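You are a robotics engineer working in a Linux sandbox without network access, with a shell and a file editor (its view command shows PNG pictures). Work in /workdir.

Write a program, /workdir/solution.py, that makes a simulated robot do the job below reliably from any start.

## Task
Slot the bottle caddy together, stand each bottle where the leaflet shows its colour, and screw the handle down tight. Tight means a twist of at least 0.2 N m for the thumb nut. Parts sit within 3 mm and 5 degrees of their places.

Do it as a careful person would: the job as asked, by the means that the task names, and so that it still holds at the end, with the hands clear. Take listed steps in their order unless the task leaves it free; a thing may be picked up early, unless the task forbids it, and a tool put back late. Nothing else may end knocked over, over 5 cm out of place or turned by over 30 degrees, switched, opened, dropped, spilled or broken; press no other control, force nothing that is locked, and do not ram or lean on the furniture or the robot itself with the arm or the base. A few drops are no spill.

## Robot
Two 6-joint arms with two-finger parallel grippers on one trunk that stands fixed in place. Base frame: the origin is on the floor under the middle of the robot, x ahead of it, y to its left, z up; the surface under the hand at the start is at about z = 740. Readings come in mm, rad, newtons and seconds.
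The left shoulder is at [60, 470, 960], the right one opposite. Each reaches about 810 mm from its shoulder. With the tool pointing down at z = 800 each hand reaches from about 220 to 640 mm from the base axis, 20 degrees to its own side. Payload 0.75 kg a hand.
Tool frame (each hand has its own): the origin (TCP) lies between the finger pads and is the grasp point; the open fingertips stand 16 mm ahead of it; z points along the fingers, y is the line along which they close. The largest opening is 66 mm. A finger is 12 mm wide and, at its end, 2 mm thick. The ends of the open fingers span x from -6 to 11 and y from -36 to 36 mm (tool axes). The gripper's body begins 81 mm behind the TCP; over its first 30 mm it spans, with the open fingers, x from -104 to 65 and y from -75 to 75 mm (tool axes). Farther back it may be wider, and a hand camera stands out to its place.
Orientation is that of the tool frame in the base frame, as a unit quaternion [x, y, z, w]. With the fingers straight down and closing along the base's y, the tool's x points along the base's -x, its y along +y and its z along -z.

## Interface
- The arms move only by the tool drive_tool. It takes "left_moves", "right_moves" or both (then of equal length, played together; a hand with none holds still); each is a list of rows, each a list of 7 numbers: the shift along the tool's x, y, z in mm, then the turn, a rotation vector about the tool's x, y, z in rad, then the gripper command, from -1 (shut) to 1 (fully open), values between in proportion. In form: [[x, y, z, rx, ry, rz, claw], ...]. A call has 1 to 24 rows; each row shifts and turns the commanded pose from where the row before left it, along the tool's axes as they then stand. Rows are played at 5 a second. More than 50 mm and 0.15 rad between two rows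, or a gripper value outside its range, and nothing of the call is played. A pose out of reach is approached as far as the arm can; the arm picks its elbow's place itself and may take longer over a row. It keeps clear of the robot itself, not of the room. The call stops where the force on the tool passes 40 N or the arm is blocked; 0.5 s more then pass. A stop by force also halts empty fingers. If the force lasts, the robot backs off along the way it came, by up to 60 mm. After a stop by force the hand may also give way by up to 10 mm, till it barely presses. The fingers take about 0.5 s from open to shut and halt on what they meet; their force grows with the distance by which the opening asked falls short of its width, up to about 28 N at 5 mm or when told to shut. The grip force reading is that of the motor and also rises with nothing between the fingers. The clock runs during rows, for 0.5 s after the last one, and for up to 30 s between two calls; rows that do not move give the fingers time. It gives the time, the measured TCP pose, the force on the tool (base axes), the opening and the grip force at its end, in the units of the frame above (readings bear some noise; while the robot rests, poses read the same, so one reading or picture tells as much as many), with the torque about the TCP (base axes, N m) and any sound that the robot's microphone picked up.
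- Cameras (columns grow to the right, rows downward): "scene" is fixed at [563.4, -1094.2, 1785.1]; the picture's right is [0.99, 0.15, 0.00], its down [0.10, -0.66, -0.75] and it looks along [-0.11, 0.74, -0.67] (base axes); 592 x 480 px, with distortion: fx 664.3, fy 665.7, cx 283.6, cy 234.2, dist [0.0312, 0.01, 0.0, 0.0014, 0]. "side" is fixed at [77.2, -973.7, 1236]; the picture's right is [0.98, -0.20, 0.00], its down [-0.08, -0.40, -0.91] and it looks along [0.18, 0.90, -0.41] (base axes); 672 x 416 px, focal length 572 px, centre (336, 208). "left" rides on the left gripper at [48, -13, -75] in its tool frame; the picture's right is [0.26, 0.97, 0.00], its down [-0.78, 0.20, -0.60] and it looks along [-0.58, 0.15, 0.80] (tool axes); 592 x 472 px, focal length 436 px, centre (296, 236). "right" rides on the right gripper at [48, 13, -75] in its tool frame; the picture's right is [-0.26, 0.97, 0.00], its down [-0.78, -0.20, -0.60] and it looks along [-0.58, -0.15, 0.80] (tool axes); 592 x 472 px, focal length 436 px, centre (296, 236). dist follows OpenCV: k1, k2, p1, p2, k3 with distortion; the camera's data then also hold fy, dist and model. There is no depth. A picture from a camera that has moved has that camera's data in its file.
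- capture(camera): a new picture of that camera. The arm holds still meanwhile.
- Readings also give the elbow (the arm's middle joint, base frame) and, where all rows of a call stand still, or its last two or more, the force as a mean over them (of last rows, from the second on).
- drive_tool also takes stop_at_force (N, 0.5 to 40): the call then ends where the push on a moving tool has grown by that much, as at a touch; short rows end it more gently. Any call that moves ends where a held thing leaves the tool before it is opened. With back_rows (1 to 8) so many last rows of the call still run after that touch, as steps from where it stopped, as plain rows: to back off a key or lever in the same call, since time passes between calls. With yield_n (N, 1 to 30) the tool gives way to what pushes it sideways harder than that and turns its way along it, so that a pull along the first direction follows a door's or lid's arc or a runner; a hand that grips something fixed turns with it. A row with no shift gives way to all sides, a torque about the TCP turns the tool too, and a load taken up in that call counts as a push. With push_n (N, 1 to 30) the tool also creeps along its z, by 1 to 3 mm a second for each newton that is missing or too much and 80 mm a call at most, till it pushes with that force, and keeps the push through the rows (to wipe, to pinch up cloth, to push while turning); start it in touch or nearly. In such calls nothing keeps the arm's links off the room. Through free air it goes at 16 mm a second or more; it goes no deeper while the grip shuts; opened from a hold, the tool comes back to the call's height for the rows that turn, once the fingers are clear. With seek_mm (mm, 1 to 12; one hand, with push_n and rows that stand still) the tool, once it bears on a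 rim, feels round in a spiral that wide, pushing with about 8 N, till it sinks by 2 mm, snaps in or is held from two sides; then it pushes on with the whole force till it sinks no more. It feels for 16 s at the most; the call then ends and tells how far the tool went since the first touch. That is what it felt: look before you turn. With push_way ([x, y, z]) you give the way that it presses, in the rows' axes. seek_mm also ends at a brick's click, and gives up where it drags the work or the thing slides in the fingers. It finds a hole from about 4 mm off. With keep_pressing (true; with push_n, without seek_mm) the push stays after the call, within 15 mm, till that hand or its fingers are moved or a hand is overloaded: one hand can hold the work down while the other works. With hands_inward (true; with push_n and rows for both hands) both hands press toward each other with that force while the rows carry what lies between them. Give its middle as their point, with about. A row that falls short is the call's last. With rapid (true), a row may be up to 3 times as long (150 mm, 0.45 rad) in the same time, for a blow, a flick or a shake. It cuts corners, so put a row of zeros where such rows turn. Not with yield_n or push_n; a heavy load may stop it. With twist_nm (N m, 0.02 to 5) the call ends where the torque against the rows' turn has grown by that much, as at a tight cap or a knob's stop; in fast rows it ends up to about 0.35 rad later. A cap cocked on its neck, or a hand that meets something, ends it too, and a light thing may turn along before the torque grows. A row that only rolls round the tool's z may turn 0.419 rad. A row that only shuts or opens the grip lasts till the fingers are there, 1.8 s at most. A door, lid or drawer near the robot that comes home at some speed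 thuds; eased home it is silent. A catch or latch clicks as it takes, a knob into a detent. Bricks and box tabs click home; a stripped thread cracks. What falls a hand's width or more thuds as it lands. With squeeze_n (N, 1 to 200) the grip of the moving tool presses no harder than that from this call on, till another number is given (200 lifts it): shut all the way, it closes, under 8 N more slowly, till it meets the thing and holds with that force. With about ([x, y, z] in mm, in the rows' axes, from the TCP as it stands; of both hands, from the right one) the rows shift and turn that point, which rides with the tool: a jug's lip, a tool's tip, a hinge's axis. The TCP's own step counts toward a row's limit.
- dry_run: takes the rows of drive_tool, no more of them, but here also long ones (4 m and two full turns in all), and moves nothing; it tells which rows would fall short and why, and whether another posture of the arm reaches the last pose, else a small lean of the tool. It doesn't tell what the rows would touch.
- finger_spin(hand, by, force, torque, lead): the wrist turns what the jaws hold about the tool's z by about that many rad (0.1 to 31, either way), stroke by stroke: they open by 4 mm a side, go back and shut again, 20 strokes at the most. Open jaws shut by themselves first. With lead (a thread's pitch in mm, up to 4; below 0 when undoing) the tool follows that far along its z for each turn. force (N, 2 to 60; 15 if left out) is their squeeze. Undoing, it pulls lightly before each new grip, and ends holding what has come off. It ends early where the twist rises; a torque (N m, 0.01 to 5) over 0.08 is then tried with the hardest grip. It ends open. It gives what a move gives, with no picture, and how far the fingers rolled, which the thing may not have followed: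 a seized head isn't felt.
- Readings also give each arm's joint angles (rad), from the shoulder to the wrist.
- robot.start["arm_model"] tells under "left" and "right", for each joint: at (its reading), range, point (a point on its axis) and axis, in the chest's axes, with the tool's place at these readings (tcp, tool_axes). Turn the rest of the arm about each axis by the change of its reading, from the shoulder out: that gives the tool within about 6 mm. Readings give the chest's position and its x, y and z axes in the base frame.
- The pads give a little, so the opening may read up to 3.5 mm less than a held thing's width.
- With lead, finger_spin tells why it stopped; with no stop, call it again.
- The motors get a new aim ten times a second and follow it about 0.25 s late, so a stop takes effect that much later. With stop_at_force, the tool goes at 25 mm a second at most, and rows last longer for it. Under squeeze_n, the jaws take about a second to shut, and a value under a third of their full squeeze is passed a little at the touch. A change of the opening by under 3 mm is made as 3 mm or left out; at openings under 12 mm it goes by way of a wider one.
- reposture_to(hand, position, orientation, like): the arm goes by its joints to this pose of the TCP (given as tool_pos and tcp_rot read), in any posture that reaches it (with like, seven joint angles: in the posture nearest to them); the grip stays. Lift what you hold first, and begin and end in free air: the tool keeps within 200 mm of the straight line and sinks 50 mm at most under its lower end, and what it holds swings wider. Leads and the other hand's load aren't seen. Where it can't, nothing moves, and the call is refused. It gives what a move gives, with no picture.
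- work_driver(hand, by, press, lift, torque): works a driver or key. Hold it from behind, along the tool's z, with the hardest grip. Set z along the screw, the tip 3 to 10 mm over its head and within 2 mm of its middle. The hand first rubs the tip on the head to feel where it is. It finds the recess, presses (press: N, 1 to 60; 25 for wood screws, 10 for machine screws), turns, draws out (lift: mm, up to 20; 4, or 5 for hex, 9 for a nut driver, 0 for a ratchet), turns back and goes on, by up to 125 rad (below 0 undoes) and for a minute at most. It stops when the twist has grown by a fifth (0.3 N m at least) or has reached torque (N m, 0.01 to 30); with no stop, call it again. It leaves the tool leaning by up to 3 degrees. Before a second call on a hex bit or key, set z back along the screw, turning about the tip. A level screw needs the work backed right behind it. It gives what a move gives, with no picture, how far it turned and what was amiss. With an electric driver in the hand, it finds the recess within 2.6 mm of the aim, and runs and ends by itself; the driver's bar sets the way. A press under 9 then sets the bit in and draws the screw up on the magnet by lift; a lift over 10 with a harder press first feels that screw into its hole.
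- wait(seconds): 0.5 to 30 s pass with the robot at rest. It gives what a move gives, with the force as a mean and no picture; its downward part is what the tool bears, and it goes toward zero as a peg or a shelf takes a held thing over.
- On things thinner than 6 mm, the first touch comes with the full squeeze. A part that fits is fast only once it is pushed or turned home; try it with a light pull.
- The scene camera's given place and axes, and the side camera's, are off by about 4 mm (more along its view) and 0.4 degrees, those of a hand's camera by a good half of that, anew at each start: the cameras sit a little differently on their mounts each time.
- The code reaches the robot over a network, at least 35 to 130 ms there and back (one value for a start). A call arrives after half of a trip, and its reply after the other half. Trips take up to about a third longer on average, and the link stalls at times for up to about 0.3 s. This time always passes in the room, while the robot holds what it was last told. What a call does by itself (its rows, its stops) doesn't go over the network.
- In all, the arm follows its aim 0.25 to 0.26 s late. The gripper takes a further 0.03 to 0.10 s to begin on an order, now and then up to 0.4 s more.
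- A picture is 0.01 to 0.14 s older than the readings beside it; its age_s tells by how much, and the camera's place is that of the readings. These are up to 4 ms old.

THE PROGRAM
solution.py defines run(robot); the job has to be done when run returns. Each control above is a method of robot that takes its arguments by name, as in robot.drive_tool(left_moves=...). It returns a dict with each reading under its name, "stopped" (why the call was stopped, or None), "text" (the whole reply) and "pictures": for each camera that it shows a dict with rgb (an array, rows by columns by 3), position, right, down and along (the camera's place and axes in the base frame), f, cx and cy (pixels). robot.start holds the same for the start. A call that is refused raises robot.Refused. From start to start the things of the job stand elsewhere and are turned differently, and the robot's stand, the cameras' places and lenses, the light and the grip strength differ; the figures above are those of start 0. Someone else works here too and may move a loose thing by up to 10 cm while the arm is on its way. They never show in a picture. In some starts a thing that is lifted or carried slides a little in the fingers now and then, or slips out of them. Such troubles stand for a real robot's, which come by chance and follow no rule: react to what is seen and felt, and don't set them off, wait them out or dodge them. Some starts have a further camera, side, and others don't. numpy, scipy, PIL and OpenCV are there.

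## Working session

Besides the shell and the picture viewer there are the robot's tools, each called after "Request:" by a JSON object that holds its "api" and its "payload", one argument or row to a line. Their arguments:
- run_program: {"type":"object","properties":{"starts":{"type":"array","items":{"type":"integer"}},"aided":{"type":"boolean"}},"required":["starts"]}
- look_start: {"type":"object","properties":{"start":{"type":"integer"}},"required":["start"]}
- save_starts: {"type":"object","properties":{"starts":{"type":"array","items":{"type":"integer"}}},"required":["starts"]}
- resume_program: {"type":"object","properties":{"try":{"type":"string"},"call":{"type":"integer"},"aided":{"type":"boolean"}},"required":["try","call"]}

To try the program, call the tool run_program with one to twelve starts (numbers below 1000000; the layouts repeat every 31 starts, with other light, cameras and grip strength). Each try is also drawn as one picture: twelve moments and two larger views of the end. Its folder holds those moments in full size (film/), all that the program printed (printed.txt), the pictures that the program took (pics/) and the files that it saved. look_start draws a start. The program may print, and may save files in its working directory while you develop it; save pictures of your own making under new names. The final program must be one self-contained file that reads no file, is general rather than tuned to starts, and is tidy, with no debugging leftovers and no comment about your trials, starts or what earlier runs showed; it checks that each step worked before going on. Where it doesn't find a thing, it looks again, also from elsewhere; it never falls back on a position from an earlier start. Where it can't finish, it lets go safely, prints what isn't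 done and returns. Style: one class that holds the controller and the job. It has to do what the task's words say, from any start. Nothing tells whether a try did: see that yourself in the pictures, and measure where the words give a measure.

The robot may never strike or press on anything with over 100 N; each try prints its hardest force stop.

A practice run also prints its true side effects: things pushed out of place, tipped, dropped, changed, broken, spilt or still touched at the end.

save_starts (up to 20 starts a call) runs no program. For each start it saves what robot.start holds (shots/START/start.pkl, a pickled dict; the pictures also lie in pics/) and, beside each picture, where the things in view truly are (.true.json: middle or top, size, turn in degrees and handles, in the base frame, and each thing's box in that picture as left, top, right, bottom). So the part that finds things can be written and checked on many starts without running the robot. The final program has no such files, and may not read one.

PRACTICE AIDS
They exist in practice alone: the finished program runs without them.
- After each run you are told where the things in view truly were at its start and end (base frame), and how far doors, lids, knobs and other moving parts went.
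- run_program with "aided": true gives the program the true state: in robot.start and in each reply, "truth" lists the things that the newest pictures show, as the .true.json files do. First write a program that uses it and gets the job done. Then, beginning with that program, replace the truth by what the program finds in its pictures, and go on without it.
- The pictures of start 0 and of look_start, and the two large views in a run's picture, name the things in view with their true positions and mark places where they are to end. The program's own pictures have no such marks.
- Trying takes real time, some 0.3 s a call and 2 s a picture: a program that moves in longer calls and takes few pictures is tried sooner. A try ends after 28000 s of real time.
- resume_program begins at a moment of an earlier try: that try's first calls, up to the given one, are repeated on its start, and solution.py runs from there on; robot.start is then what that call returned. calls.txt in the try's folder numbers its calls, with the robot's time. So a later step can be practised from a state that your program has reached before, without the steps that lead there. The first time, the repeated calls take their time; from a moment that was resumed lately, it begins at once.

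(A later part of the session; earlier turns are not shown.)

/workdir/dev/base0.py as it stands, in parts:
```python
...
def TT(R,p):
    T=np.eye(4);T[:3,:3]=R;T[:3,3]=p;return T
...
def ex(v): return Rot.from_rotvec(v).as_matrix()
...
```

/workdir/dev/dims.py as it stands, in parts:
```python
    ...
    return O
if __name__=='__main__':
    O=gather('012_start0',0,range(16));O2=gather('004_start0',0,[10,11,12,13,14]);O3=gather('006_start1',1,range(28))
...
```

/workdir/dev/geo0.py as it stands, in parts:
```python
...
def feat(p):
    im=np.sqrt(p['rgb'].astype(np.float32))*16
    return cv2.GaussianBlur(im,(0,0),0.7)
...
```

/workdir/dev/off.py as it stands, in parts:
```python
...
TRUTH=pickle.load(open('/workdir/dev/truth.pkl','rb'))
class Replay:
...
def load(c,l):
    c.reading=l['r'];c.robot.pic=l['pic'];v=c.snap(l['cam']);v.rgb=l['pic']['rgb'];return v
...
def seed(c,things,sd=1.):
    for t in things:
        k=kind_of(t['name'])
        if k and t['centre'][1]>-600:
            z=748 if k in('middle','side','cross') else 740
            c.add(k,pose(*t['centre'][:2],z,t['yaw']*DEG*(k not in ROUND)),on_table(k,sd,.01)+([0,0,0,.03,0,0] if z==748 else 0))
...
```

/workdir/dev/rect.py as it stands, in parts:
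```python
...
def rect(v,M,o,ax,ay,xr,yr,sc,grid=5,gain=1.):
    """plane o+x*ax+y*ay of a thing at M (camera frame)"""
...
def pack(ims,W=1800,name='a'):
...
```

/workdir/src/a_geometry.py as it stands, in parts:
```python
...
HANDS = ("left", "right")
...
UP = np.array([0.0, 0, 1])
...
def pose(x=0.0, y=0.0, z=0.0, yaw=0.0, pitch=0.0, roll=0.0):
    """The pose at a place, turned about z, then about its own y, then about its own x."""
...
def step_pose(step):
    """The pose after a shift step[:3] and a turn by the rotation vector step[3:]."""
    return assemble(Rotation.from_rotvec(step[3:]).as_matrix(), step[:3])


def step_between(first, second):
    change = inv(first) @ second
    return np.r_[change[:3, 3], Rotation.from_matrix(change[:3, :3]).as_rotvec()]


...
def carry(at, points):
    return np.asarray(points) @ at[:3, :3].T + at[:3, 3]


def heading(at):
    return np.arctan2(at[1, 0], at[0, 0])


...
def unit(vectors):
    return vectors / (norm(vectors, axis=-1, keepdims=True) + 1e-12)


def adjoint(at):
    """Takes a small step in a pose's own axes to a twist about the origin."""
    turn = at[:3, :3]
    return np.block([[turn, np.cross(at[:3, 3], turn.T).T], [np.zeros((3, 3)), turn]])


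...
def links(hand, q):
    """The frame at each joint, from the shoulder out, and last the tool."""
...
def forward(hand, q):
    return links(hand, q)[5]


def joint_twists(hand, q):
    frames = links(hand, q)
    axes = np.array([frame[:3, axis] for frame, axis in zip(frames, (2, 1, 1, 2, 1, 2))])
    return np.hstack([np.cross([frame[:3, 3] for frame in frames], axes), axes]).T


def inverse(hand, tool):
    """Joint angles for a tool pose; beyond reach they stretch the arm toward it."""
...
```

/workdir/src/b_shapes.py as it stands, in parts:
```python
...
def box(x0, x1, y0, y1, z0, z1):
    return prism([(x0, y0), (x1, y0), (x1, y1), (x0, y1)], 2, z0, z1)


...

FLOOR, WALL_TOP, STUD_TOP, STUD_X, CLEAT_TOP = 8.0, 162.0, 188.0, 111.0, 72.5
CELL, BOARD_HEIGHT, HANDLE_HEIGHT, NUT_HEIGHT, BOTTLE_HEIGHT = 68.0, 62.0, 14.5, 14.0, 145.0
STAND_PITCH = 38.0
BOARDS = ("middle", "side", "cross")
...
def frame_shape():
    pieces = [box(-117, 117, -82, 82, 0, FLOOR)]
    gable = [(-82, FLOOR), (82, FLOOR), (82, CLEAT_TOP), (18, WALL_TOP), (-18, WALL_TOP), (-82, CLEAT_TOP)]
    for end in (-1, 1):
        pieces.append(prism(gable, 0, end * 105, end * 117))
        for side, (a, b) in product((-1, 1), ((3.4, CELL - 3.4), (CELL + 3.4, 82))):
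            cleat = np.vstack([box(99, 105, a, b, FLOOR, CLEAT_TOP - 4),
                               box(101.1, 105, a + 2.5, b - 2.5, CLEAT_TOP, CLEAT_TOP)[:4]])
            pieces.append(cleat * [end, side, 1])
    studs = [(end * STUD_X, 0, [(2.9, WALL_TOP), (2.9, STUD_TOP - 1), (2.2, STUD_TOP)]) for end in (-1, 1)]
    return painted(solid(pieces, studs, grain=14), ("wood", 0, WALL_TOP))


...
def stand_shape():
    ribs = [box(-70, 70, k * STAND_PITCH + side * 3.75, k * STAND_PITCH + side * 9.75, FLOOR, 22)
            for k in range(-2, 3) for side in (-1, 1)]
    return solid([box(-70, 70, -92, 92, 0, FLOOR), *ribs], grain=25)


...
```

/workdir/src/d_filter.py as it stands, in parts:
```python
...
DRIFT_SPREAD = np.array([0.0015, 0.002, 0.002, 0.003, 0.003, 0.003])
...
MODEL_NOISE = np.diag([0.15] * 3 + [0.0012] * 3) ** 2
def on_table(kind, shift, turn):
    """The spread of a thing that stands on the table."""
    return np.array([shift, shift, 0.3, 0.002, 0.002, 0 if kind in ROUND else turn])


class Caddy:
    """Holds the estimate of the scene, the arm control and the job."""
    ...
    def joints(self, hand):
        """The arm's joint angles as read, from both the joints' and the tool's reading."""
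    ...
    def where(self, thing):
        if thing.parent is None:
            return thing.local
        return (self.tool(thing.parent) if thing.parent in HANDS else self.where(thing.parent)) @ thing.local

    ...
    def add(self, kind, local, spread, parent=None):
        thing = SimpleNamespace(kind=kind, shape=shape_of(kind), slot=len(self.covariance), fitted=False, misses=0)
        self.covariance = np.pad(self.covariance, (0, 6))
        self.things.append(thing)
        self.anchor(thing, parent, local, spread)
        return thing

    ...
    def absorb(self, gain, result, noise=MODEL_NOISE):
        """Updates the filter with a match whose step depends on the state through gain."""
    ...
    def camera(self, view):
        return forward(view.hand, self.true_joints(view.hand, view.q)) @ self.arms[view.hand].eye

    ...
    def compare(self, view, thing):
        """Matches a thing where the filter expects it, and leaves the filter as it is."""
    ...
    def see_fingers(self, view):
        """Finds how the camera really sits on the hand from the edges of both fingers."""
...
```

Request:
{"api": "run_program", "payload": {
  "starts": [0,1,2,4,5,6],
  "aided": true
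}}

```text
start 0: the program ran to its end; ended at 225 s after 160 calls; force stops 0; side effects: none; picture: runs/013_start0/film.png
truly, at the start (base frame, mm): caddy frame middle [486.0, 37.0, 834.0], turned -19.0 degrees; side board middle [370.0, 377.0, 779.0], turned -132.0 degrees; side board middle [398.0, 351.0, 779.0], turned -132.0 degrees; middle board middle [426.0, 326.0, 779.0], turned -132.0 degrees; cross board middle [455.0, 300.0, 779.0], turned -132.0 degrees; cross board middle [483.0, 274.0, 779.0], turned -132.0 degrees; bitter stubby bottle middle [228.0, -113.0, 812.0], turned 144.0 degrees; bitter stubby bottle middle [408.0, -333.0, 812.0], turned 175.0 degrees; cider stubby bottle middle [286.0, -319.0, 812.0], turned 32.0 degrees; cider stubby bottle middle [302.0, -194.0, 812.0], turned 152.0 degrees; ginger stubby bottle middle [467.0, -221.0, 812.0], turned 164.0 degrees; ginger stubby bottle middle [271.0, -481.0, 812.0], turned 110.0 degrees; handle bar middle [570.0, 298.0, 747.0], turned -104.0 degrees; thumb nut middle [411.0, -115.0, 747.0], turned 161.0 degrees; thumb nut middle [259.0, 109.0, 747.0], turned 87.0 degrees; board stand middle [426.0, 326.0, 751.0], turned -132.0 degrees
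truly, at the end (base frame, mm): caddy frame middle [486.0, 37.0, 834.0], turned -19.0 degrees; side board middle [370.0, 377.0, 779.0], turned -132.0 degrees; side board middle [398.0, 351.0, 779.0], turned -132.0 degrees; middle board middle [426.0, 326.0, 779.0], turned -132.0 degrees; cross board middle [455.0, 300.0, 779.0], turned -132.0 degrees; cross board middle [483.0, 274.0, 779.0], turned -132.0 degrees; bitter stubby bottle middle [228.0, -113.0, 812.0], turned 144.0 degrees; bitter stubby bottle middle [408.0, -333.0, 812.0], turned 175.0 degrees; cider stubby bottle middle [286.0, -319.0, 812.0], turned 32.0 degrees; cider stubby bottle middle [302.0, -194.0, 812.0], turned 152.0 degrees; ginger stubby bottle middle [467.0, -221.0, 812.0], turned 164.0 degrees; ginger stubby bottle middle [271.0, -481.0, 812.0], turned 110.0 degrees; handle bar middle [570.0, 298.0, 747.0], turned -104.0 degrees; thumb nut middle [411.0, -115.0, 747.0], turned 161.0 degrees; thumb nut middle [259.0, 109.0, 747.0], turned 87.0 degrees; board stand middle [426.0, 326.0, 751.0], turned -132.0 degrees

start 1: the program ran to its end; ended at 232 s after 161 calls; force stops 0; side effects: none; picture: runs/013_start1/film.png
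truly, at the start (base frame, mm): caddy frame middle [442.0, 146.0, 834.0], turned -90.0 degrees; side board middle [292.0, 410.0, 779.0], turned -92.0 degrees; side board middle [330.0, 408.0, 779.0], turned -92.0 degrees; middle board middle [368.0, 407.0, 779.0], turned -92.0 degrees; cross board middle [406.0, 406.0, 779.0], turned -92.0 degrees; cross board middle [444.0, 405.0, 779.0], turned -92.0 degrees; bitter stubby bottle middle [448.0, -134.0, 812.0], turned 160.0 degrees; bitter stubby bottle middle [558.0, -200.0, 812.0], turned 99.0 degrees; cider stubby bottle middle [322.0, -235.0, 812.0], turned -107.0 degrees; cider stubby bottle middle [508.0, -352.0, 812.0], turned -96.0 degrees; ginger stubby bottle middle [358.0, -145.0, 812.0], turned 90.0 degrees; ginger stubby bottle middle [329.0, -363.0, 812.0], turned -166.0 degrees; handle bar middle [562.0, 393.0, 747.0], turned -84.0 degrees; thumb nut middle [602.0, 194.0, 747.0], turned -56.0 degrees; thumb nut middle [276.0, 94.0, 747.0], turned 23.0 degrees; board stand middle [368.0, 407.0, 751.0], turned -92.0 degrees
truly, at the end (base frame, mm): caddy frame middle [442.0, 146.0, 834.0], turned -90.0 degrees; side board middle [292.0, 410.0, 779.0], turned -92.0 degrees; side board middle [330.0, 408.0, 779.0], turned -92.0 degrees; middle board middle [368.0, 407.0, 779.0], turned -92.0 degrees; cross board middle [406.0, 406.0, 779.0], turned -92.0 degrees; cross board middle [444.0, 405.0, 779.0], turned -92.0 degrees; bitter stubby bottle middle [448.0, -134.0, 812.0], turned 160.0 degrees; bitter stubby bottle middle [558.0, -200.0, 812.0], turned 99.0 degrees; cider stubby bottle middle [322.0, -235.0, 812.0], turned -107.0 degrees; cider stubby bottle middle [508.0, -352.0, 812.0],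 turned -96.0 degrees; ginger stubby bottle middle [358.0, -145.0, 812.0], turned 90.0 degrees; ginger stubby bottle middle [329.0, -363.0, 812.0], turned -166.0 degrees; handle bar middle [562.0, 393.0, 747.0], turned -84.0 degrees; thumb nut middle [602.0, 194.0, 747.0], turned -56.0 degrees; thumb nut middle [276.0, 94.0, 747.0], turned 23.0 degrees; board stand middle [368.0, 407.0, 751.0], turned -92.0 degrees

start 2: the program ran to its end; ended at 236 s after 158 calls; force stops 0; side effects: none; picture: runs/013_start2/film.png
truly, at the start (base frame, mm): caddy frame middle [479.0, 170.0, 834.0], turned -59.0 degrees; side board middle [286.0, 471.0, 779.0], turned -81.0 degrees; side board middle [323.0, 477.0, 779.0], turned -81.0 degrees; middle board middle [361.0, 483.0, 779.0], turned -81.0 degrees; cross board middle [398.0, 489.0, 779.0], turned -81.0 degrees; cross board middle [436.0, 495.0, 779.0], turned -81.0 degrees; bitter stubby bottle middle [277.0, -155.0, 812.0], turned -8.0 degrees; bitter stubby bottle middle [395.0, -239.0, 812.0], turned -18.0 degrees; cider stubby bottle middle [607.0, -273.0, 812.0], turned -109.0 degrees; cider stubby bottle middle [310.0, -7.0, 812.0], turned 5.0 degrees; ginger stubby bottle middle [505.0, -194.0, 812.0], turned 7.0 degrees; ginger stubby bottle middle [590.0, -32.0, 812.0], turned 40.0 degrees; handle bar middle [503.0, 506.0, 747.0], turned -92.0 degrees; thumb nut middle [234.0, 403.0, 747.0], turned 140.0 degrees; thumb nut middle [415.0, -143.0, 747.0], turned -121.0 degrees; board stand middle [361.0, 483.0, 751.0], turned -81.0 degrees
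truly, at the end (base frame, mm): caddy frame middle [479.0, 170.0, 834.0], turned -59.0 degrees; side board middle [286.0, 471.0, 779.0], turned -81.0 degrees; side board middle [323.0, 477.0, 779.0], turned -81.0 degrees; middle board middle [361.0, 483.0, 779.0], turned -81.0 degrees; cross board middle [398.0, 489.0, 779.0], turned -81.0 degrees; cross board middle [436.0, 495.0, 779.0], turned -81.0 degrees; bitter stubby bottle middle [277.0, -155.0, 812.0], turned -8.0 degrees; bitter stubby bottle middle [395.0, -239.0, 812.0], turned -18.0 degrees; cider stubby bottle middle [607.0, -273.0, 812.0], turned -109.0 degrees; cider stubby bottle middle [310.0, -7.0, 812.0], turned 5.0 degrees; ginger stubby bottle middle [505.0, -194.0, 812.0], turned 7.0 degrees; ginger stubby bottle middle [590.0, -32.0, 812.0], turned 40.0 degrees; handle bar middle [503.0, 506.0, 747.0], turned -92.0 degrees; thumb nut middle [234.0, 403.0, 747.0], turned 140.0 degrees; thumb nut middle [415.0, -143.0, 747.0], turned -121.0 degrees; board stand middle [361.0, 483.0, 751.0], turned -81.0 degrees

start 4: the program ran to its end; ended at 229 s after 159 calls; force stops 0; side effects: none; picture: runs/013_start4/film.png
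truly, at the start (base frame, mm): caddy frame middle [441.0, 127.0, 834.0], turned -101.0 degrees; side board middle [227.0, 393.0, 779.0], turned -104.0 degrees; side board middle [264.0, 384.0, 779.0], turned -104.0 degrees; middle board middle [301.0, 374.0, 779.0], turned -104.0 degrees; cross board middle [338.0, 365.0, 779.0], turned -104.0 degrees; cross board middle [375.0, 356.0, 779.0], turned -104.0 degrees; bitter stubby bottle middle [367.0, -205.0, 812.0], turned 100.0 degrees; bitter stubby bottle middle [478.0, -244.0, 812.0], turned -34.0 degrees; cider stubby bottle middle [549.0, -341.0, 812.0], turned 87.0 degrees; cider stubby bottle middle [642.0, -108.0, 812.0], turned -162.0 degrees; ginger stubby bottle middle [495.0, -94.0, 812.0], turned 154.0 degrees; ginger stubby bottle middle [320.0, -96.0, 812.0], turned 140.0 degrees; handle bar middle [460.0, 425.0, 747.0], turned 103.0 degrees; thumb nut middle [236.0, 83.0, 747.0], turned 137.0 degrees; thumb nut middle [306.0, -211.0, 747.0], turned -15.0 degrees; board stand middle [301.0, 374.0, 751.0], turned -104.0 degrees
truly, at the end (base frame, mm): caddy frame middle [441.0, 127.0, 834.0], turned -101.0 degrees; side board middle [227.0, 393.0, 779.0], turned -104.0 degrees; side board middle [264.0, 384.0, 779.0], turned -104.0 degrees; middle board middle [301.0, 374.0, 779.0], turned -104.0 degrees; cross board middle [338.0, 365.0, 779.0], turned -104.0 degrees; cross board middle [375.0, 356.0, 779.0], turned -104.0 degrees; bitter stubby bottle middle [367.0, -205.0, 812.0], turned 100.0 degrees; bitter stubby bottle middle [478.0, -244.0, 812.0], turned -34.0 degrees; cider stubby bottle middle [549.0, -341.0, 812.0], turned 87.0 degrees; cider stubby bottle middle [642.0, -108.0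, 812.0], turned -162.0 degrees; ginger stubby bottle middle [495.0, -94.0, 812.0], turned 154.0 degrees; ginger stubby bottle middle [320.0, -96.0, 812.0], turned 140.0 degrees; handle bar middle [460.0, 425.0, 747.0], turned 103.0 degrees; thumb nut middle [236.0, 83.0, 747.0], turned 137.0 degrees; thumb nut middle [306.0, -211.0, 747.0], turned -15.0 degrees; board stand middle [301.0, 374.0, 751.0], turned -104.0 degrees

start 5: the program ran to its end; ended at 233 s after 159 calls; force stops 0; side effects: none; picture: runs/013_start5/film.png
truly, at the start (base frame, mm): caddy frame middle [489.0, -119.0, 834.0], turned -104.0 degrees; side board middle [393.0, 230.0, 779.0], turned -117.0 degrees; side board middle [427.0, 213.0, 779.0], turned -117.0 degrees; middle board middle [460.0, 195.0, 779.0], turned -117.0 degrees; cross board middle [494.0, 178.0, 779.0], turned -117.0 degrees; cross board middle [528.0, 160.0, 779.0], turned -117.0 degrees; bitter stubby bottle middle [346.0, -399.0, 812.0], turned 112.0 degrees; bitter stubby bottle middle [408.0, -545.0, 812.0], turned 81.0 degrees; cider stubby bottle middle [632.0, -310.0, 812.0], turned 176.0 degrees; cider stubby bottle middle [633.0, -189.0, 812.0], turned -72.0 degrees; ginger stubby bottle middle [364.0, -287.0, 812.0], turned -156.0 degrees; ginger stubby bottle middle [269.0, -517.0, 812.0], turned 3.0 degrees; handle bar middle [649.0, 214.0, 747.0], turned 91.0 degrees; thumb nut middle [356.0, -137.0, 747.0], turned 61.0 degrees; thumb nut middle [339.0, -192.0, 747.0], turned 153.0 degrees; board stand middle [460.0, 195.0, 751.0], turned -117.0 degrees
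truly, at the end (base frame, mm): caddy frame middle [489.0, -119.0, 834.0], turned -104.0 degrees; side board middle [393.0, 230.0, 779.0], turned -117.0 degrees; side board middle [427.0, 213.0, 779.0], turned -117.0 degrees; middle board middle [460.0, 195.0, 779.0], turned -117.0 degrees; cross board middle [494.0, 178.0, 779.0], turned -117.0 degrees; cross board middle [528.0, 160.0, 779.0], turned -117.0 degrees; bitter stubby bottle middle [346.0, -399.0, 812.0], turned 112.0 degrees; bitter stubby bottle middle [408.0, -545.0, 812.0], turned 81.0 degrees; cider stubby bottle middle [632.0, -310.0, 812.0], turned 176.0 degrees; cider stubby bottle middle [633.0, -189.0, 812.0], turned -72.0 degrees; ginger stubby bottle middle [364.0, -287.0, 812.0], turned -156.0 degrees; ginger stubby bottle middle [269.0, -517.0, 812.0], turned 3.0 degrees; handle bar middle [649.0, 214.0, 747.0], turned 91.0 degrees; thumb nut middle [356.0, -137.0, 747.0], turned 61.0 degrees; thumb nut middle [339.0, -192.0, 747.0], turned 153.0 degrees

start 6: the program ran to its end; ended at 215 s after 158 calls; force stops 0; side effects: none; picture: runs/013_start6/film.png
truly, at the start (base frame, mm): caddy frame middle [510.0, -20.0, 834.0], turned -136.0 degrees; side board middle [330.0, 252.0, 779.0], turned -89.0 degrees; side board middle [368.0, 253.0, 779.0], turned -89.0 degrees; middle board middle [406.0, 254.0, 779.0], turned -89.0 degrees; cross board middle [444.0, 255.0, 779.0], turned -89.0 degrees; cross board middle [482.0, 255.0, 779.0], turned -89.0 degrees; bitter stubby bottle middle [339.0, -291.0, 812.0], turned 100.0 degrees; bitter stubby bottle middle [500.0, -532.0, 812.0], turned -89.0 degrees; cider stubby bottle middle [521.0, -238.0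, 812.0], turned 143.0 degrees; cider stubby bottle middle [591.0, -348.0, 812.0], turned 55.0 degrees; ginger stubby bottle middle [324.0, -457.0, 812.0], turned 81.0 degrees; ginger stubby bottle middle [441.0, -358.0, 812.0], turned 83.0 degrees; handle bar middle [588.0, 277.0, 747.0], turned -82.0 degrees; thumb nut middle [320.0, -93.0, 747.0], turned -40.0 degrees; thumb nut middle [330.0, 11.0, 747.0], turned -135.0 degrees; board stand middle [406.0, 254.0, 751.0], turned -89.0 degrees
truly, at the end (base frame, mm): caddy frame middle [510.0, -20.0, 834.0], turned -136.0 degrees; side board middle [330.0, 252.0, 779.0], turned -89.0 degrees; side board middle [368.0, 253.0, 779.0], turned -89.0 degrees; middle board middle [406.0, 254.0, 779.0], turned -89.0 degrees; cross board middle [444.0, 255.0, 779.0], turned -89.0 degrees; cross board middle [482.0, 255.0, 779.0], turned -89.0 degrees; bitter stubby bottle middle [339.0, -291.0, 812.0], turned 100.0 degrees; bitter stubby bottle middle [500.0, -532.0, 812.0], turned -89.0 degrees; cider stubby bottle middle [521.0, -238.0, 812.0], turned 143.0 degrees; cider stubby bottle middle [591.0, -348.0, 812.0], turned 55.0 degrees; ginger stubby bottle middle [324.0, -457.0, 812.0], turned 81.0 degrees; ginger stubby bottle middle [441.0, -358.0, 812.0], turned 83.0 degrees; handle bar middle [588.0, 277.0, 747.0], turned -82.0 degrees; thumb nut middle [320.0, -93.0, 747.0], turned -40.0 degrees; thumb nut middle [330.0, 11.0, 747.0], turned -135.0 degrees; board stand middle [406.0, 254.0, 751.0], turned -89.0 degrees
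```

```bash
cd /workdir/dev && cat > t5.py <<'E'
from off import *
DRIFT_SPREAD*=2.5
for s in eval(sys.argv[1]):
    L=pickle.load(open(f'../runs/013_start{s}/log.pkl','rb'))
    c=Caddy(Replay(s));seed(c,TRUTH[s]);out=[];t0=time.time()
    order=sorted(range(len(L)),key=lambda i:(L[i]['tag']!='calib',i))
    n={h:0 for h in HANDS}
    for i in order:
        l=L[i];v=load(c,l)
        if n[v.hand]<4: c.see_fingers(v);n[v.hand]+=1
        for k,t in sorted(enumerate(c.things),key=lambda t:-t[1].shape.radius):
            r=c.compare(v,t)
            if r:
                at=inv(c.camera(v))@c.where(t);ok=r.fit>.45 and r.count>40
                out.append(dict(i=i,hand=v.hand,q=v.q,k=k,kind=t.kind,at=at,I=r.information,e=r.evidence,fit=r.fit,count=r.count,colour=r.colour,sur=r.surprise,ok=ok,way=l['way'],step=r.step))
                if ok: c.absorb(r.gain,r)
    pickle.dump((out,c.arms,[(t.kind,c.where(t)) for t in c.things]),open(f'm{s}.pkl','wb'))
    print(s,round(time.time()-t0),[(c.arms[h].offset*1000).round() for h in HANDS],{k:round(np.median([o['fit'] for o in out if o['kind']==k] or 0),2) for k in {t.kind for t in c.things}})
E
(OMP_NUM_THREADS=1 python t5.py "[0,1,2]" & OMP_NUM_THREADS=1 python t5.py "[4,5,6]"; wait) 2>&1 | sed 's/np.float64//g'
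python - <<'E'
import pickle,numpy as np
np.set_printoptions(precision=1,suppress=True,linewidth=180)
A=np.array([m[2] for s in(0,1,2,4,5,6) for m in pickle.load(open(f'/workdir/runs/013_start{s}/moves.pkl','rb'))])
print(A.shape);print(np.sqrt((A**2).mean(0)));print(np.percentile(np.linalg.norm(A,axis=2),[10,50,90],axis=0))
print(A[1],A[12],sep='\n')
E
```

```text
0 12 [array([-18.,  20., -22.,  62.,  30., -14.]), array([ 24.,  -1.,   8., -57., -17., -78.])] {'side': (0.8), 'bitter': (0.63), 'frame': (0.84), 'handle': (0.9), 'cider': (0.69), 'nut': (0.6), 'cross': (0.87), 'stand': (0.65), 'middle': (0.81), 'ginger': (0.67)}
1 13 [array([ -8.,   9., -11.,  29.,   4.,  -2.]), array([ 11., -19.,  25.,  -6., -52.,  56.])] {'side': (0.69), 'bitter': (0.58), 'frame': (0.72), 'handle': (0.82), 'cider': (0.66), 'nut': (0.57), 'cross': (0.49), 'stand': (0.54), 'middle': (0.64), 'ginger': (0.6)}
2 12 [array([-11.,  16., -18.,  39.,  22.,   6.]), array([ 37.,   3.,   2., -81., -27.,   2.])] {'side': (0.69), 'bitter': (0.66), 'frame': (0.8), 'handle': (0.81), 'cider': (0.67), 'nut': (0.6), 'cross': (0.68), 'stand': (0.61), 'middle': (0.43), 'ginger': (0.64)}
4 13 [array([  4.,  -2.,   0., -18.,  -8., -43.]), array([  7.,  10.,  -8., -32.,  14.,  10.])] {'cross': (0.81), 'nut': (0.63), 'bitter': (0.74), 'handle': (0.89), 'middle': (0.78), 'side': (0.78), 'frame': (0.83), 'cider': (0.76), 'ginger': (0.71), 'stand': (0.63)}
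5 13 [array([-19.,  28., -35.,  81.,  47.,   4.]), array([ -5.,   9., -11.,   4.,  27.,   7.])] {'cross': (0.82), 'nut': (0.58), 'bitter': (0.77), 'handle': (0.9), 'middle': (0.8), 'side': (0.82), 'frame': (0.84), 'cider': (0.69), 'ginger': (0.59), 'stand': (0.7)}
6 13 [array([-11.,   7.,  -6.,  28.,  -3.,  10.]), array([  7.,  -0.,   3.,  -9., -17.,   4.])] {'cross': (0.62), 'nut': (0.58), 'bitter': (0.72), 'handle': (0.79), 'middle': (0.68), 'side': (0.67), 'frame': (0.73), 'cider': (0.63), 'ginger': (0.61), 'stand': (0.52)}
(48, 6, 6)
[[1.1 1.2 2.1 0.5 0.5 0.5]
 [1.  0.9 1.7 0.5 0.4 0.4]
 [0.7 0.8 1.9 0.4 0.4 0.4]
 [0.8 0.8 2.1 0.3 0.4 0.3]
 [0.9 0.6 2.6 0.4 0.4 0.3]
 [0.8 0.8 1.4 0.3 0.4 0.3]]
[[1.2 0.8 0.7 0.7 0.7 0.9]
 [2.1 1.8 1.6 1.6 1.4 1.4]
 [3.8 3.4 3.2 3.2 4.  2.9]]
[[-0.4  1.9 -1.2 -0.5 -0.5  0.2]
 [-1.5  0.3 -1.5  0.5 -1.  -0. ]
 [-0.2 -0.6 -1.6  0.4 -0.  -0.1]
 [-0.3  0.8  1.5 -0.2  0.3 -0.4]
 [-2.   0.4 -0.9  0.3 -0.3 -0.3]
 [ 1.6 -0.1  0.4 -0.3  0.2 -0.1]]
[[ 0.5 -1.   0.4  0.1  0.1 -0.3]
 [-0.2 -1.2  0.7  0.2  0.   0.1]
 [ 0.2  0.7  0.1  0.1  0.2  0.1]
 [ 0.2  0.7  0.2  0.1  0.2  0.1]
 [-0.3 -0.3 -0.2  0.  -0.1  0.2]
 [ 0.6  0.4 -0.3 -0.3 -0.5 -0.4]]
```

```bash
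cd /workdir/dev && cat > t6.py <<'E'
from off import *
def grav(h,q):
    F=links(h,q);tw=joint_twists(h,q)
    ms=[(1,1.0,carry(F[1],[0,0,170])),(2,.55,carry(F[2],[0,0,130])),(3,.3,carry(F[3],[0,0,-40])),(5,.75,carry(F[5],[-10,0,-115]))]
    t=np.zeros(6)
    for j,m,p in ms:
        f=np.array([0,0,-9.81*m]);t[:j+1]+=(tw.T@np.r_[f,np.cross(p,f)])[:j+1]/1000
    return t
MODELS={'off':lambda h,q,w:np.eye(6),
 'off+sag':lambda h,q,w:np.c_[np.eye(6),np.diag(grav(h,q)*[0,.1,.2,.5,.5,2])[:,1:]],
 'off+way':lambda h,q,w:np.c_[np.eye(6),np.diag(w)*.2],
 'off+lin':lambda h,q,w:np.c_[np.eye(6),np.diag(q-[0,0,1.4,0,1.5,0])*.3],
 'off+sin':lambda h,q,w:np.c_[np.eye(6),np.diag(np.sin(q))*.3,np.diag(np.cos(q))*.3],
 'off+sag+way':lambda h,q,w:np.c_[np.eye(6),np.diag(grav(h,q)*[0,.1,.2,.5,.5,2])[:,1:],np.diag(w)*.2],
 'off+sign':lambda h,q,w:np.c_[np.eye(6),np.diag(np.tanh(grav(h,q)/.1)*.3)[:,3:]],
}
def fit(s,feat,drift=0.,verbose=False):
    out,arms,things=pickle.load(open(f'm{s}.pkl','rb'));out=[o for o in out if o['ok'] and o['fit']>.55 and o['count']>80]
    nf=feat('left',out[0]['q'],out[0]['way']).shape[1];na=nf+6;views=sorted({o['i'] for o in out});nt=6*len(things)
    N=2*na+nt+6*len(views)
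    T0=[pose(*t[:2,3],748 if k in BOARDS else 740,heading(t)) for k,t in things]
    sd=np.r_[np.tile(np.r_[np.full(nf,.04),.4,.4,.6,.003,.003,.003],2),np.concatenate([on_table(k,2,.02)+1e-6+([0,0,0,.01,0,0] if k in BOARDS else 0) for k,t in things]),np.full(6*len(views),drift+1e-7)]
    x=np.zeros(N)
    for k,h in enumerate(HANDS): x[k*na:k*na+6]=arms[h].offset
    for o in out:
        o['F']=feat(o['hand'],o['q'],o['way']);so=inv(np.eye(6)+o['I']@MODEL_NOISE);o['I2']=so@o['I'];o['m']=np.linalg.solve(o['I2']+np.diag([1e-3]*3+[1]*3),so@o['e'])
    for it in range(3):
        H=np.diag(1/sd**2);g=-x/sd**2;cost=0
        for o in out:
            h=o['hand'];a=HANDS.index(h)*na;b=2*na+6*o['k'];d=2*na+nt+6*views.index(o['i'])
            q=o['q']+o['F']@x[a:a+nf]+x[d:d+6];C=forward(h,q)@arms[h].eye@step_pose(x[a+nf:a+na]);W=T0[o['k']]@step_pose(x[b:b+6])
            r=o['m']-step_between(o['at'],inv(C)@W);A=inv(adjoint(W));G=np.zeros((6,N));J=-A@joint_twists(h,q)
            G[:,a:a+nf]=J@o['F'];G[:,d:d+6]=J;G[:,a+nf:a+na]=-A@adjoint(C);G[:,b:b+6]=np.eye(6)
            H+=G.T@o['I2']@G;g+=G.T@o['I2']@r;cost+=r@o['I2']@r
        x+=np.linalg.solve(H,g)
    return cost/len(out),x[:2*na].reshape(2,na),x[2*na+nt:].reshape(-1,6),[next(o for o in out if o['i']==i) for i in views],x[2*na:2*na+nt].reshape(-1,6)
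if __name__=='__main__':
  for n,f in MODELS.items():
    print(n,np.array([fit(s,f)[0] for s in(0,1,2,4,5,6)]))
  R=[fit(s,MODELS['off'],.01) for s in(0,1,2,4,5,6)]
  print('free',np.array([r[0] for r in R]),np.vstack([r[2] for r in R]).std(0)*1000)
  for s in(0,1,2,4,5,6):
    r=fit(s,MODELS['off+sag+way']);print((r[1][:,:-6]*1000).round().astype(int),r[4][0,2].round(1))
E
python t6.py
```

```text
off [ 8.25  6.94 13.72  5.25  9.16  6.05]
off+sag [ 6.49  6.48 11.79  4.19  7.36  5.03]
off+way [ 7.68  6.34 11.91  4.97  8.41  5.8 ]
off+lin [5.32 6.22 9.78 4.26 5.23 5.28]
off+sin [5.05 5.86 8.62 3.78 4.95 4.67]
off+sag+way [ 5.66  5.88 10.38  3.95  6.67  4.88]
off+sign [ 7.87  6.81 13.14  4.93  8.62  5.45]
free [1.59 2.36 3.07 1.28 1.57 2.06] [2.36 2.19 3.81 1.9  2.44 3.11]
[[-12  12   1  58  25 -16  -8  -4  -4  -9  19  -1   0   1   0   1  -2]
 [ 28   7 -17 -56  -8 -81  -4  18   4 -22  -1  -1   0   1   0   2   2]] 2.5
[[  1  -2  -7  29   0  -1   3  10   7  -2  -3   0   0  -1   0  -1   0]
 [ 16  -1 -21 -12 -42  52  -2  22   7 -10   4   1   0  -1   0  -1   2]] 3.2
[[ -4  13  18  36  18   5  -7 -29  -1   6  -3  -1  -2   1   0   1   1]
 [ 36   5 -14 -77 -23  -7   3  12   1 -22   7   0   0   2   1  -1   2]] 2.2
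[[ -1   5  -8 -13  -4 -44  -4  -3   9   6   0   0   1   1   1   0  -1]
 [  4   5  -1 -33  10  11  -3   2  -4  10  -5  -1  -1  -2  -1  -1  -2]] 3.3
[[-19  18  -5  77  40   3  -6  -4 -13 -19   5  -2   0   0  -3  -1  -5]
 [  2  10  -4   5  30  15  -7  -4  -6   3  -2   0   1   1  -1   1   1]] 2.8
[[ -6   4 -21  23  -7  12   3  28 -10 -19   4   0  -1  -1   0   0   0]
 [  6   7  -4  -8 -17   2   0   1  -8  -5   2  -1  -1  -1  -1   0   0]] 2.1
```

```bash
cd /workdir/dev && cat p5.py an3.py && cd .. && python dev/an3.py 2>&1 | head -70
```

```text
def run(robot):
    b=B(robot)
    try: job(b,robot)
    finally: b.save()
def job(b,robot):
    h='right';rng=np.random.default_rng(0)
    def goq(qs,tag,**kw):
        rows=[]
        for q in qs:
            T=fk(h,q);a=b.C[h];rows.append([*map(float,a[:3,:3].T@(T[:3,3]-a[:3,3])),*map(float,rv(a[:3,:3].T@T[:3,:3])),b.claw[h]]);b.C[h]=T
        b.r=robot.drive_tool(right_moves=rows,**kw)
        b.moves.append((tag,T,dict(b.r)))
    T=down([400,-80,1000],50,10)
    b.r=robot.reposture_to(hand=h,position=T[:3,3].tolist(),orientation=Rot.from_matrix(T[:3,:3]).as_quat().tolist(),like=b.r[h+'_joint angles']);b.C[h]=T
    q=ik(h,T)
    for i in range(8): goq([q],'zero')
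    for i in range(4): goq([q]*10,'zero10')
    for i in range(15): goq([q+1e-5*(i%2)],'tiny')
    for i in range(8): goq([q+1e-5*(k%2) for k in range(10)],'tiny10')
    e=np.eye(6)
    for i in range(25): goq([q+e[0]*i*1e-3],'base')
    for i in range(15): goq([q+e[0]*24e-3+e[5]*i*2e-3],'roll')
    goq([q],'x')
    d=np.array([1,-1,-1,1,-1,1])*.03
    for n in(1,4,12):
        for i in range(10): goq([q+d,q+d,q+d]+[q+d*(1-(k+1)/n) for k in range(n)],'rep%d'%n)
    for i in range(10): goq([q+d,q+d,q+d,q+d/2,q,q,q,q,q],'rephold')
    for i in range(10): goq([q+d,q+d,q+d,q+d/2,q],'repforce',stop_at_force=30)
from base0 import *
np.set_printoptions(precision=1,suppress=True,linewidth=190)
h='right'
M=pickle.load(open('../runs/011_start0/moves.pkl','rb'))
calls=[];C=T0=down([400,-80,1000],50,10)
def goq(qs,tag,**kw):
    global C
    rows=[]
    for q in qs:
        T=fk(h,q);rows.append(np.r_[C[:3,:3].T@(T[:3,3]-C[:3,3]),rv(C[:3,:3].T@T[:3,:3])]);C=T
    calls.append(rows)
q=ik(h,C)
src=open('p5.py').read().split("q=ik(h,T)\n")[1]
exec('\n'.join(l[4:] for l in src.splitlines()))
def track(f):
    C=T0;out=[]
    for rows,m in zip(calls,M):
        for r in rows: C=f(C,r)
        R=rpose(m[2],h);out.append(np.r_[R[:3,3]-C[:3,3],rv(R[:3,:3]@C[:3,:3].T)*1e3])
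    return np.array(out)[-50:]
H={'exact':lambda C,r:C@TT(ex(r[3:]),r[:3]),'r3':lambda C,r:C@TT(ex(r[3:].round(3)),r[:3].round(1)),'r4':lambda C,r:C@TT(ex(r[3:].round(4)),r[:3].round(1)),'r3/3':lambda C,r:C@TT(ex(r[3:].round(3)),r[:3].round(3))}
for k,f in H.items():
    o=track(f);print(k)
    print(o.reshape(10,5,6).mean(1).T)
print(track(H['exact'])[20:30])
Traceback (most recent call last):
  File "/workdir/dev/an3.py", line 4, in <module>
    M=pickle.load(open('../runs/011_start0/moves.pkl','rb'))
                  ~~~~^^^^^^^^^^^^^^^^^^^^^^^^^^^^^^^^^^^^^
FileNotFoundError: [Errno 2] No such file or directory: '../runs/011_start0/moves.pkl'
```

```bash
cd /workdir/dev && cat > t7.py <<'E'
from rect import *
from t6 import fit,MODELS
L=pickle.load(open('../runs/012_start0/log.pkl','rb'))
c=Caddy(Replay(0));c.arms,th=pickle.load(open('t3.pkl','rb'))
F=[t for k,t in th if k=='frame'][0];print(F[:3,3])
f=c.add('frame',F,np.array([1,1,1,.003,.003,.003]));c.covariance[:18,:18]*=.01
ims=[]
for i in(0,1,2,14,15):
    v=load(c,L[i]);r=c.compare(v,f);M=inv(c.camera(v))@c.where(f)@step_pose(r.step);e=inv(M)[:3,3];print(i,r.fit,e)
    if i in(1,2): ims.append(rect(v,M,[0,82*np.sign(e[1]),0],[1,0,0],[0,0,1],(-125,125),(-15,25),6,gain=1.3))
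    if i==0: ims.append(rect(v,M,[-117,0,0],[0,1,0],[0,0,1],(-90,90),(-15,25),6,gain=1.3))
    if i in(0,14,15):
      for x in(-111,111):
        o=np.array([x,0,0.]);ims.append(rect(v,M,o,unit(np.cross(UP,e-o)),[0,0,1],(-12,12),(155,195),8))
pack(ims)
E
python t7.py
```

```text
[484.28  38.02 742.87]
0 0.9020915596441172 [-169.95   47.91  364.33]
1 0.8791931650326578 [-103.89  183.49  307.68]
2 0.907568949097943 [-301.52  277.13  312.86]
14 0.8544711838779342 [-229.92   50.47  248.26]
15 0.8721645098194357 [-179.22   17.9   298.24]
```

View /workdir/view/a.png

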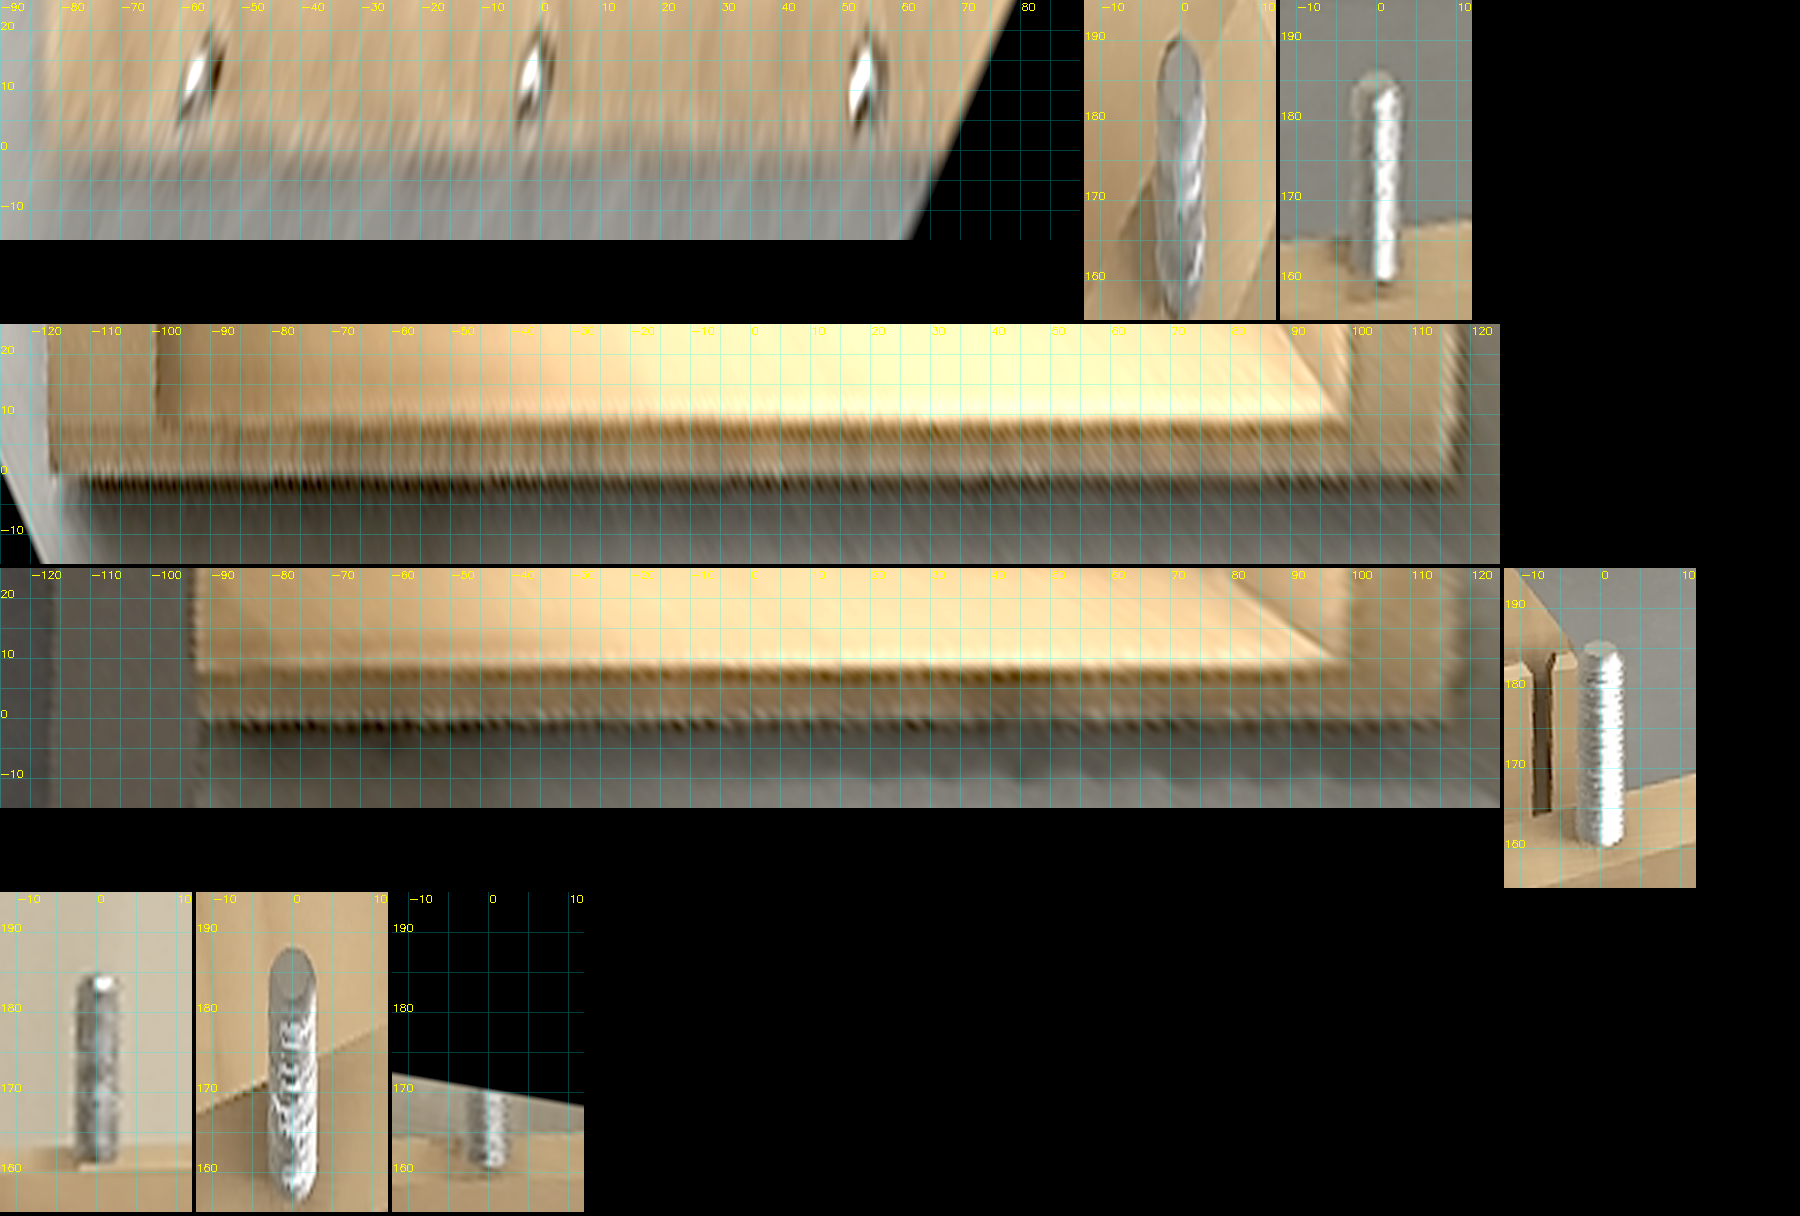

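```bash
cd /workdir/dev && python - <<'E'
s=open('../src/b_shapes.py').read()
s=s.replace("FLOOR, WALL_TOP, STUD_TOP, STUD_X, CLEAT_TOP = 8.0, 162.0, 188.0, 111.0, 72.5","FEET, FLOOR, CLEAT_TOP, WALL_TOP, STUD_TOP, STUD_X = 3.0, 11.0, 75.5, 164.7, 187.8, 111.0")
s=s.replace("STAND_PITCH = 38.0","STAND_PITCH, STAND_FLOOR = 38.0, 8.0").replace("box(-117, 117, -82, 82, 0, FLOOR)","box(-117, 117, -82, 82, FEET, FLOOR)")
s=s.replace("side * 9.75, FLOOR, 22)","side * 9.75, STAND_FLOOR, 22)").replace("92, 0, FLOOR), *ribs","92, 0, STAND_FLOOR), *ribs").replace("(2.9, STUD_TOP - 1), (2.2, STUD_TOP)","(2.9, STUD_TOP - 4), (2.2, STUD_TOP)")
open('../src/b_shapes.py','w').write(s)
E
cat > an4.py <<'E'
from off import *
np.set_printoptions(precision=1,suppress=True,linewidth=190)
exec(open('an3.py').read().split("def track")[0].replace('from base0 import *','from base0 import down,fk,ik,rv,TT,ex,rpose,rq'))
c=Caddy(Replay(0));C=T0;out=[]
for rows,m in zip(calls,M):
    for r in rows: C=C@TT(ex(r[3:].round(4)),r[:3].round(1))
    c.reading=m[2];out.append((m[0],(c.joints(h)-inverse(h,C))*1000,step_between(C,forward(h,c.joints(h)))*[1,1,1,1e3,1e3,1e3]))
for i,(t,a,b) in enumerate(out):
    if t.startswith('rep') and i%10<6 or t=='base' and i%2 or i<2: print(t,a,b)
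E
python an4.py
```

```text
zero [ 2.6  7.  11.5 -1.4  6.7  6.3] [ 4.7  1.1  6.9  0.5 25.2  3.5]
zero [ 2.6  7.  11.5 -1.4  6.7  6.3] [ 4.7  1.1  6.9  0.5 25.2  3.5]
base [ 2.7  7.  11.7 -1.4  6.   6.4] [ 4.6  1.2  7.   0.5 24.7  3.5]
base [ 0.7  7.1 11.5 -1.5  6.   6.5] [ 4.6  0.1  7.   0.9 24.6  5.5]
base [-1.3  7.  11.2 -0.7  5.7  0.3] [ 4.5 -0.8  6.8  0.4 23.9  1.5]
base [-3.2  7.1 10.8 -1.   3.6  0.4] [ 4.  -1.8  6.8  1.1 21.6  3.5]
base [-4.5  7.2 11.1 -0.3  2.5  0.2] [ 3.9 -2.3  6.9  0.6 20.9  4.7]
base [-3.1  7.3 11.2 -0.5  2.6  0.8] [ 3.9 -1.7  7.   0.6 21.1  3.9]
base [-3.2  7.5 10.6 -0.7 -2.9 -1.5] [ 2.7 -1.7  7.   0.8 15.2  1.5]
base [-4.6  7.6 12.3 -0.6 -4.9 -1.3] [ 2.7 -2.5  7.5  1.  15.   3.3]
base [-3.8  7.7 12.7 -1.  -4.7 -0.8] [ 2.9 -2.1  7.7  1.2 15.7  2.8]
base [-3.9  9.6 10.5 -1.1  2.8 -3.6] [ 3.9 -2.2  8.   1.2 23.   0.1]
base [-3.6  9.2  9.8 -0.6  4.3 -4.1] [ 4.  -1.9  7.6  0.6 23.2 -0.7]
base [-2.5  9.8 10.  -0.9  4.2 -3.6] [ 4.  -1.4  7.9  0.7 24.  -1.3]
base [-4.4  9.8  9.9 -1.   4.2 -3.5] [ 4.  -2.4  7.9  1.1 24.   0.7]
rep1 [-0.2  5.4 -2.5  6.3 -0.5 -2.9] [-0.5  1.1  2.1 -6.2  2.2 -1.4]
rep1 [ 0.4  5.4  0.5  6.9 -1.6 -0.8] [ 0.1  1.6  2.9 -7.   4.1  0.3]
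rep1 [-0.3  5.9  7.   2.8 -9.   1.9] [ 0.3  0.4  5.1 -2.7  3.8  2.8]
rep1 [ 1.4  1.3  6.6  2.9 -8.8  0.5] [ 0.   1.3  2.6 -3.  -1.  -0.2]
rep1 [-0.2 -1.9 10.4  5.8 -8.  -2.9] [ 1.   1.   2.  -5.6  0.3 -1.5]
rep1 [-2.6  4.1  8.   2.5 -5.7 -2.6] [ 1.2 -0.9  4.5 -2.1  6.3  0.5]
rep4 [  2.8   0.6  13.3   4.  -13.3  -4.5] [ 0.8  2.2  4.2 -4.4  0.5 -6.3]
rep4 [ 2.2  2.6  9.1  2.3 -6.  -5. ] [ 1.3  1.6  4.  -2.8  5.6 -6.7]
rep4 [ 0.9  7.5  4.5  1.9 -3.4 -4. ] [ 0.9  0.8  5.2 -2.2  8.6 -4.4]
rep4 [ 1.4  6.1  2.5  3.8 -6.   0.5] [-0.3  1.4  3.9 -4.   2.5 -0. ]
rep4 [ 1.4  6.2  2.3  4.8 -6.  -4.6] [-0.3  1.6  3.9 -5.   2.3 -5. ]
rep4 [ 0.8  5.6 -0.9  3.6  1.4 -5.9] [ 0.3  1.1  2.6 -3.9  6.  -6. ]
rep12 [ 2.2  3.7  4.7  4.9 -4.2 -5.7] [ 0.5  2.1  3.3 -5.3  4.  -6.8]
rep12 [ 2.9  4.6  2.3  3.5 -5.2 -4.3] [-0.2  2.2  3.1 -4.   1.6 -6.4]
rep12 [ 3.4  5.   8.4 -2.1 -9.5 -3.7] [ 0.5  1.4  5.1  1.4  3.9 -7.5]
rep12 [ 4.5  4.1  2.7 -0.4 -3.5 -5.7] [  0.2   2.2   2.9  -0.5   3.3 -10.2]
rep12 [ 3.6  5.2  0.9 -0.1 -3.5 -5.5] [-0.2  1.8  3.  -0.6  2.7 -9. ]
rep12 [ 3.1  6.4  0.4  4.5 -3.3 -5.6] [-0.3  2.5  3.4 -5.   3.4 -7.7]
rephold [ 1.9  6.3  2.7  0.7 -4.3 -4.9] [ 0.2  1.1  4.1 -1.1  4.8 -6.5]
rephold [ 2.6 10.3 -5.2  1.2  2.5 -1.6] [-0.3  1.5  3.8 -1.8  7.6 -3.9]
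rephold [ 1.5  9.5 -6.2  6.3 -2.2 -6.9] [-1.6  2.   3.2 -6.5  1.  -7.1]
rephold [  2.7   7.2   4.7   2.7 -12.2  -4.4] [-0.9  1.9  5.1 -3.1 -0.4 -6.5]
rephold [ 1.7  7.7  0.4  2.2 -6.6 -4.6] [-0.8  1.3  4.1 -2.5  1.4 -5.9]
rephold [-0.4  8.6 -5.2  2.9 -0.9 -1.9] [-1.1  0.3  2.9 -2.8  2.3 -0.9]
repforce [  0.5  -2.2  15.9   3.7 -16.   -8.8] [ 0.8  1.   3.6 -3.6 -2.3 -8.5]
repforce [  2.8   1.8   7.9   2.5 -11.   -7.3] [-0.1  1.9  3.3 -2.9 -1.4 -9.5]
repforce [  1.    1.4  17.3   5.6 -14.   -8.3] [ 1.7  1.6  5.8 -5.7  4.5 -8. ]
repforce [  4.    3.    9.4   3.1 -12.9  -7.3] [ -0.1   2.7   4.3  -3.7  -0.7 -10.6]
repforce [ 3.   2.5  4.1  3.6 -9.7 -4.8] [-0.8  2.3  2.5 -3.9 -3.3 -7. ]
repforce [ 0.1  7.9 -0.3  3.2 -3.5 -8.2] [-0.4  0.7  4.  -3.3  4.  -7.6]
```

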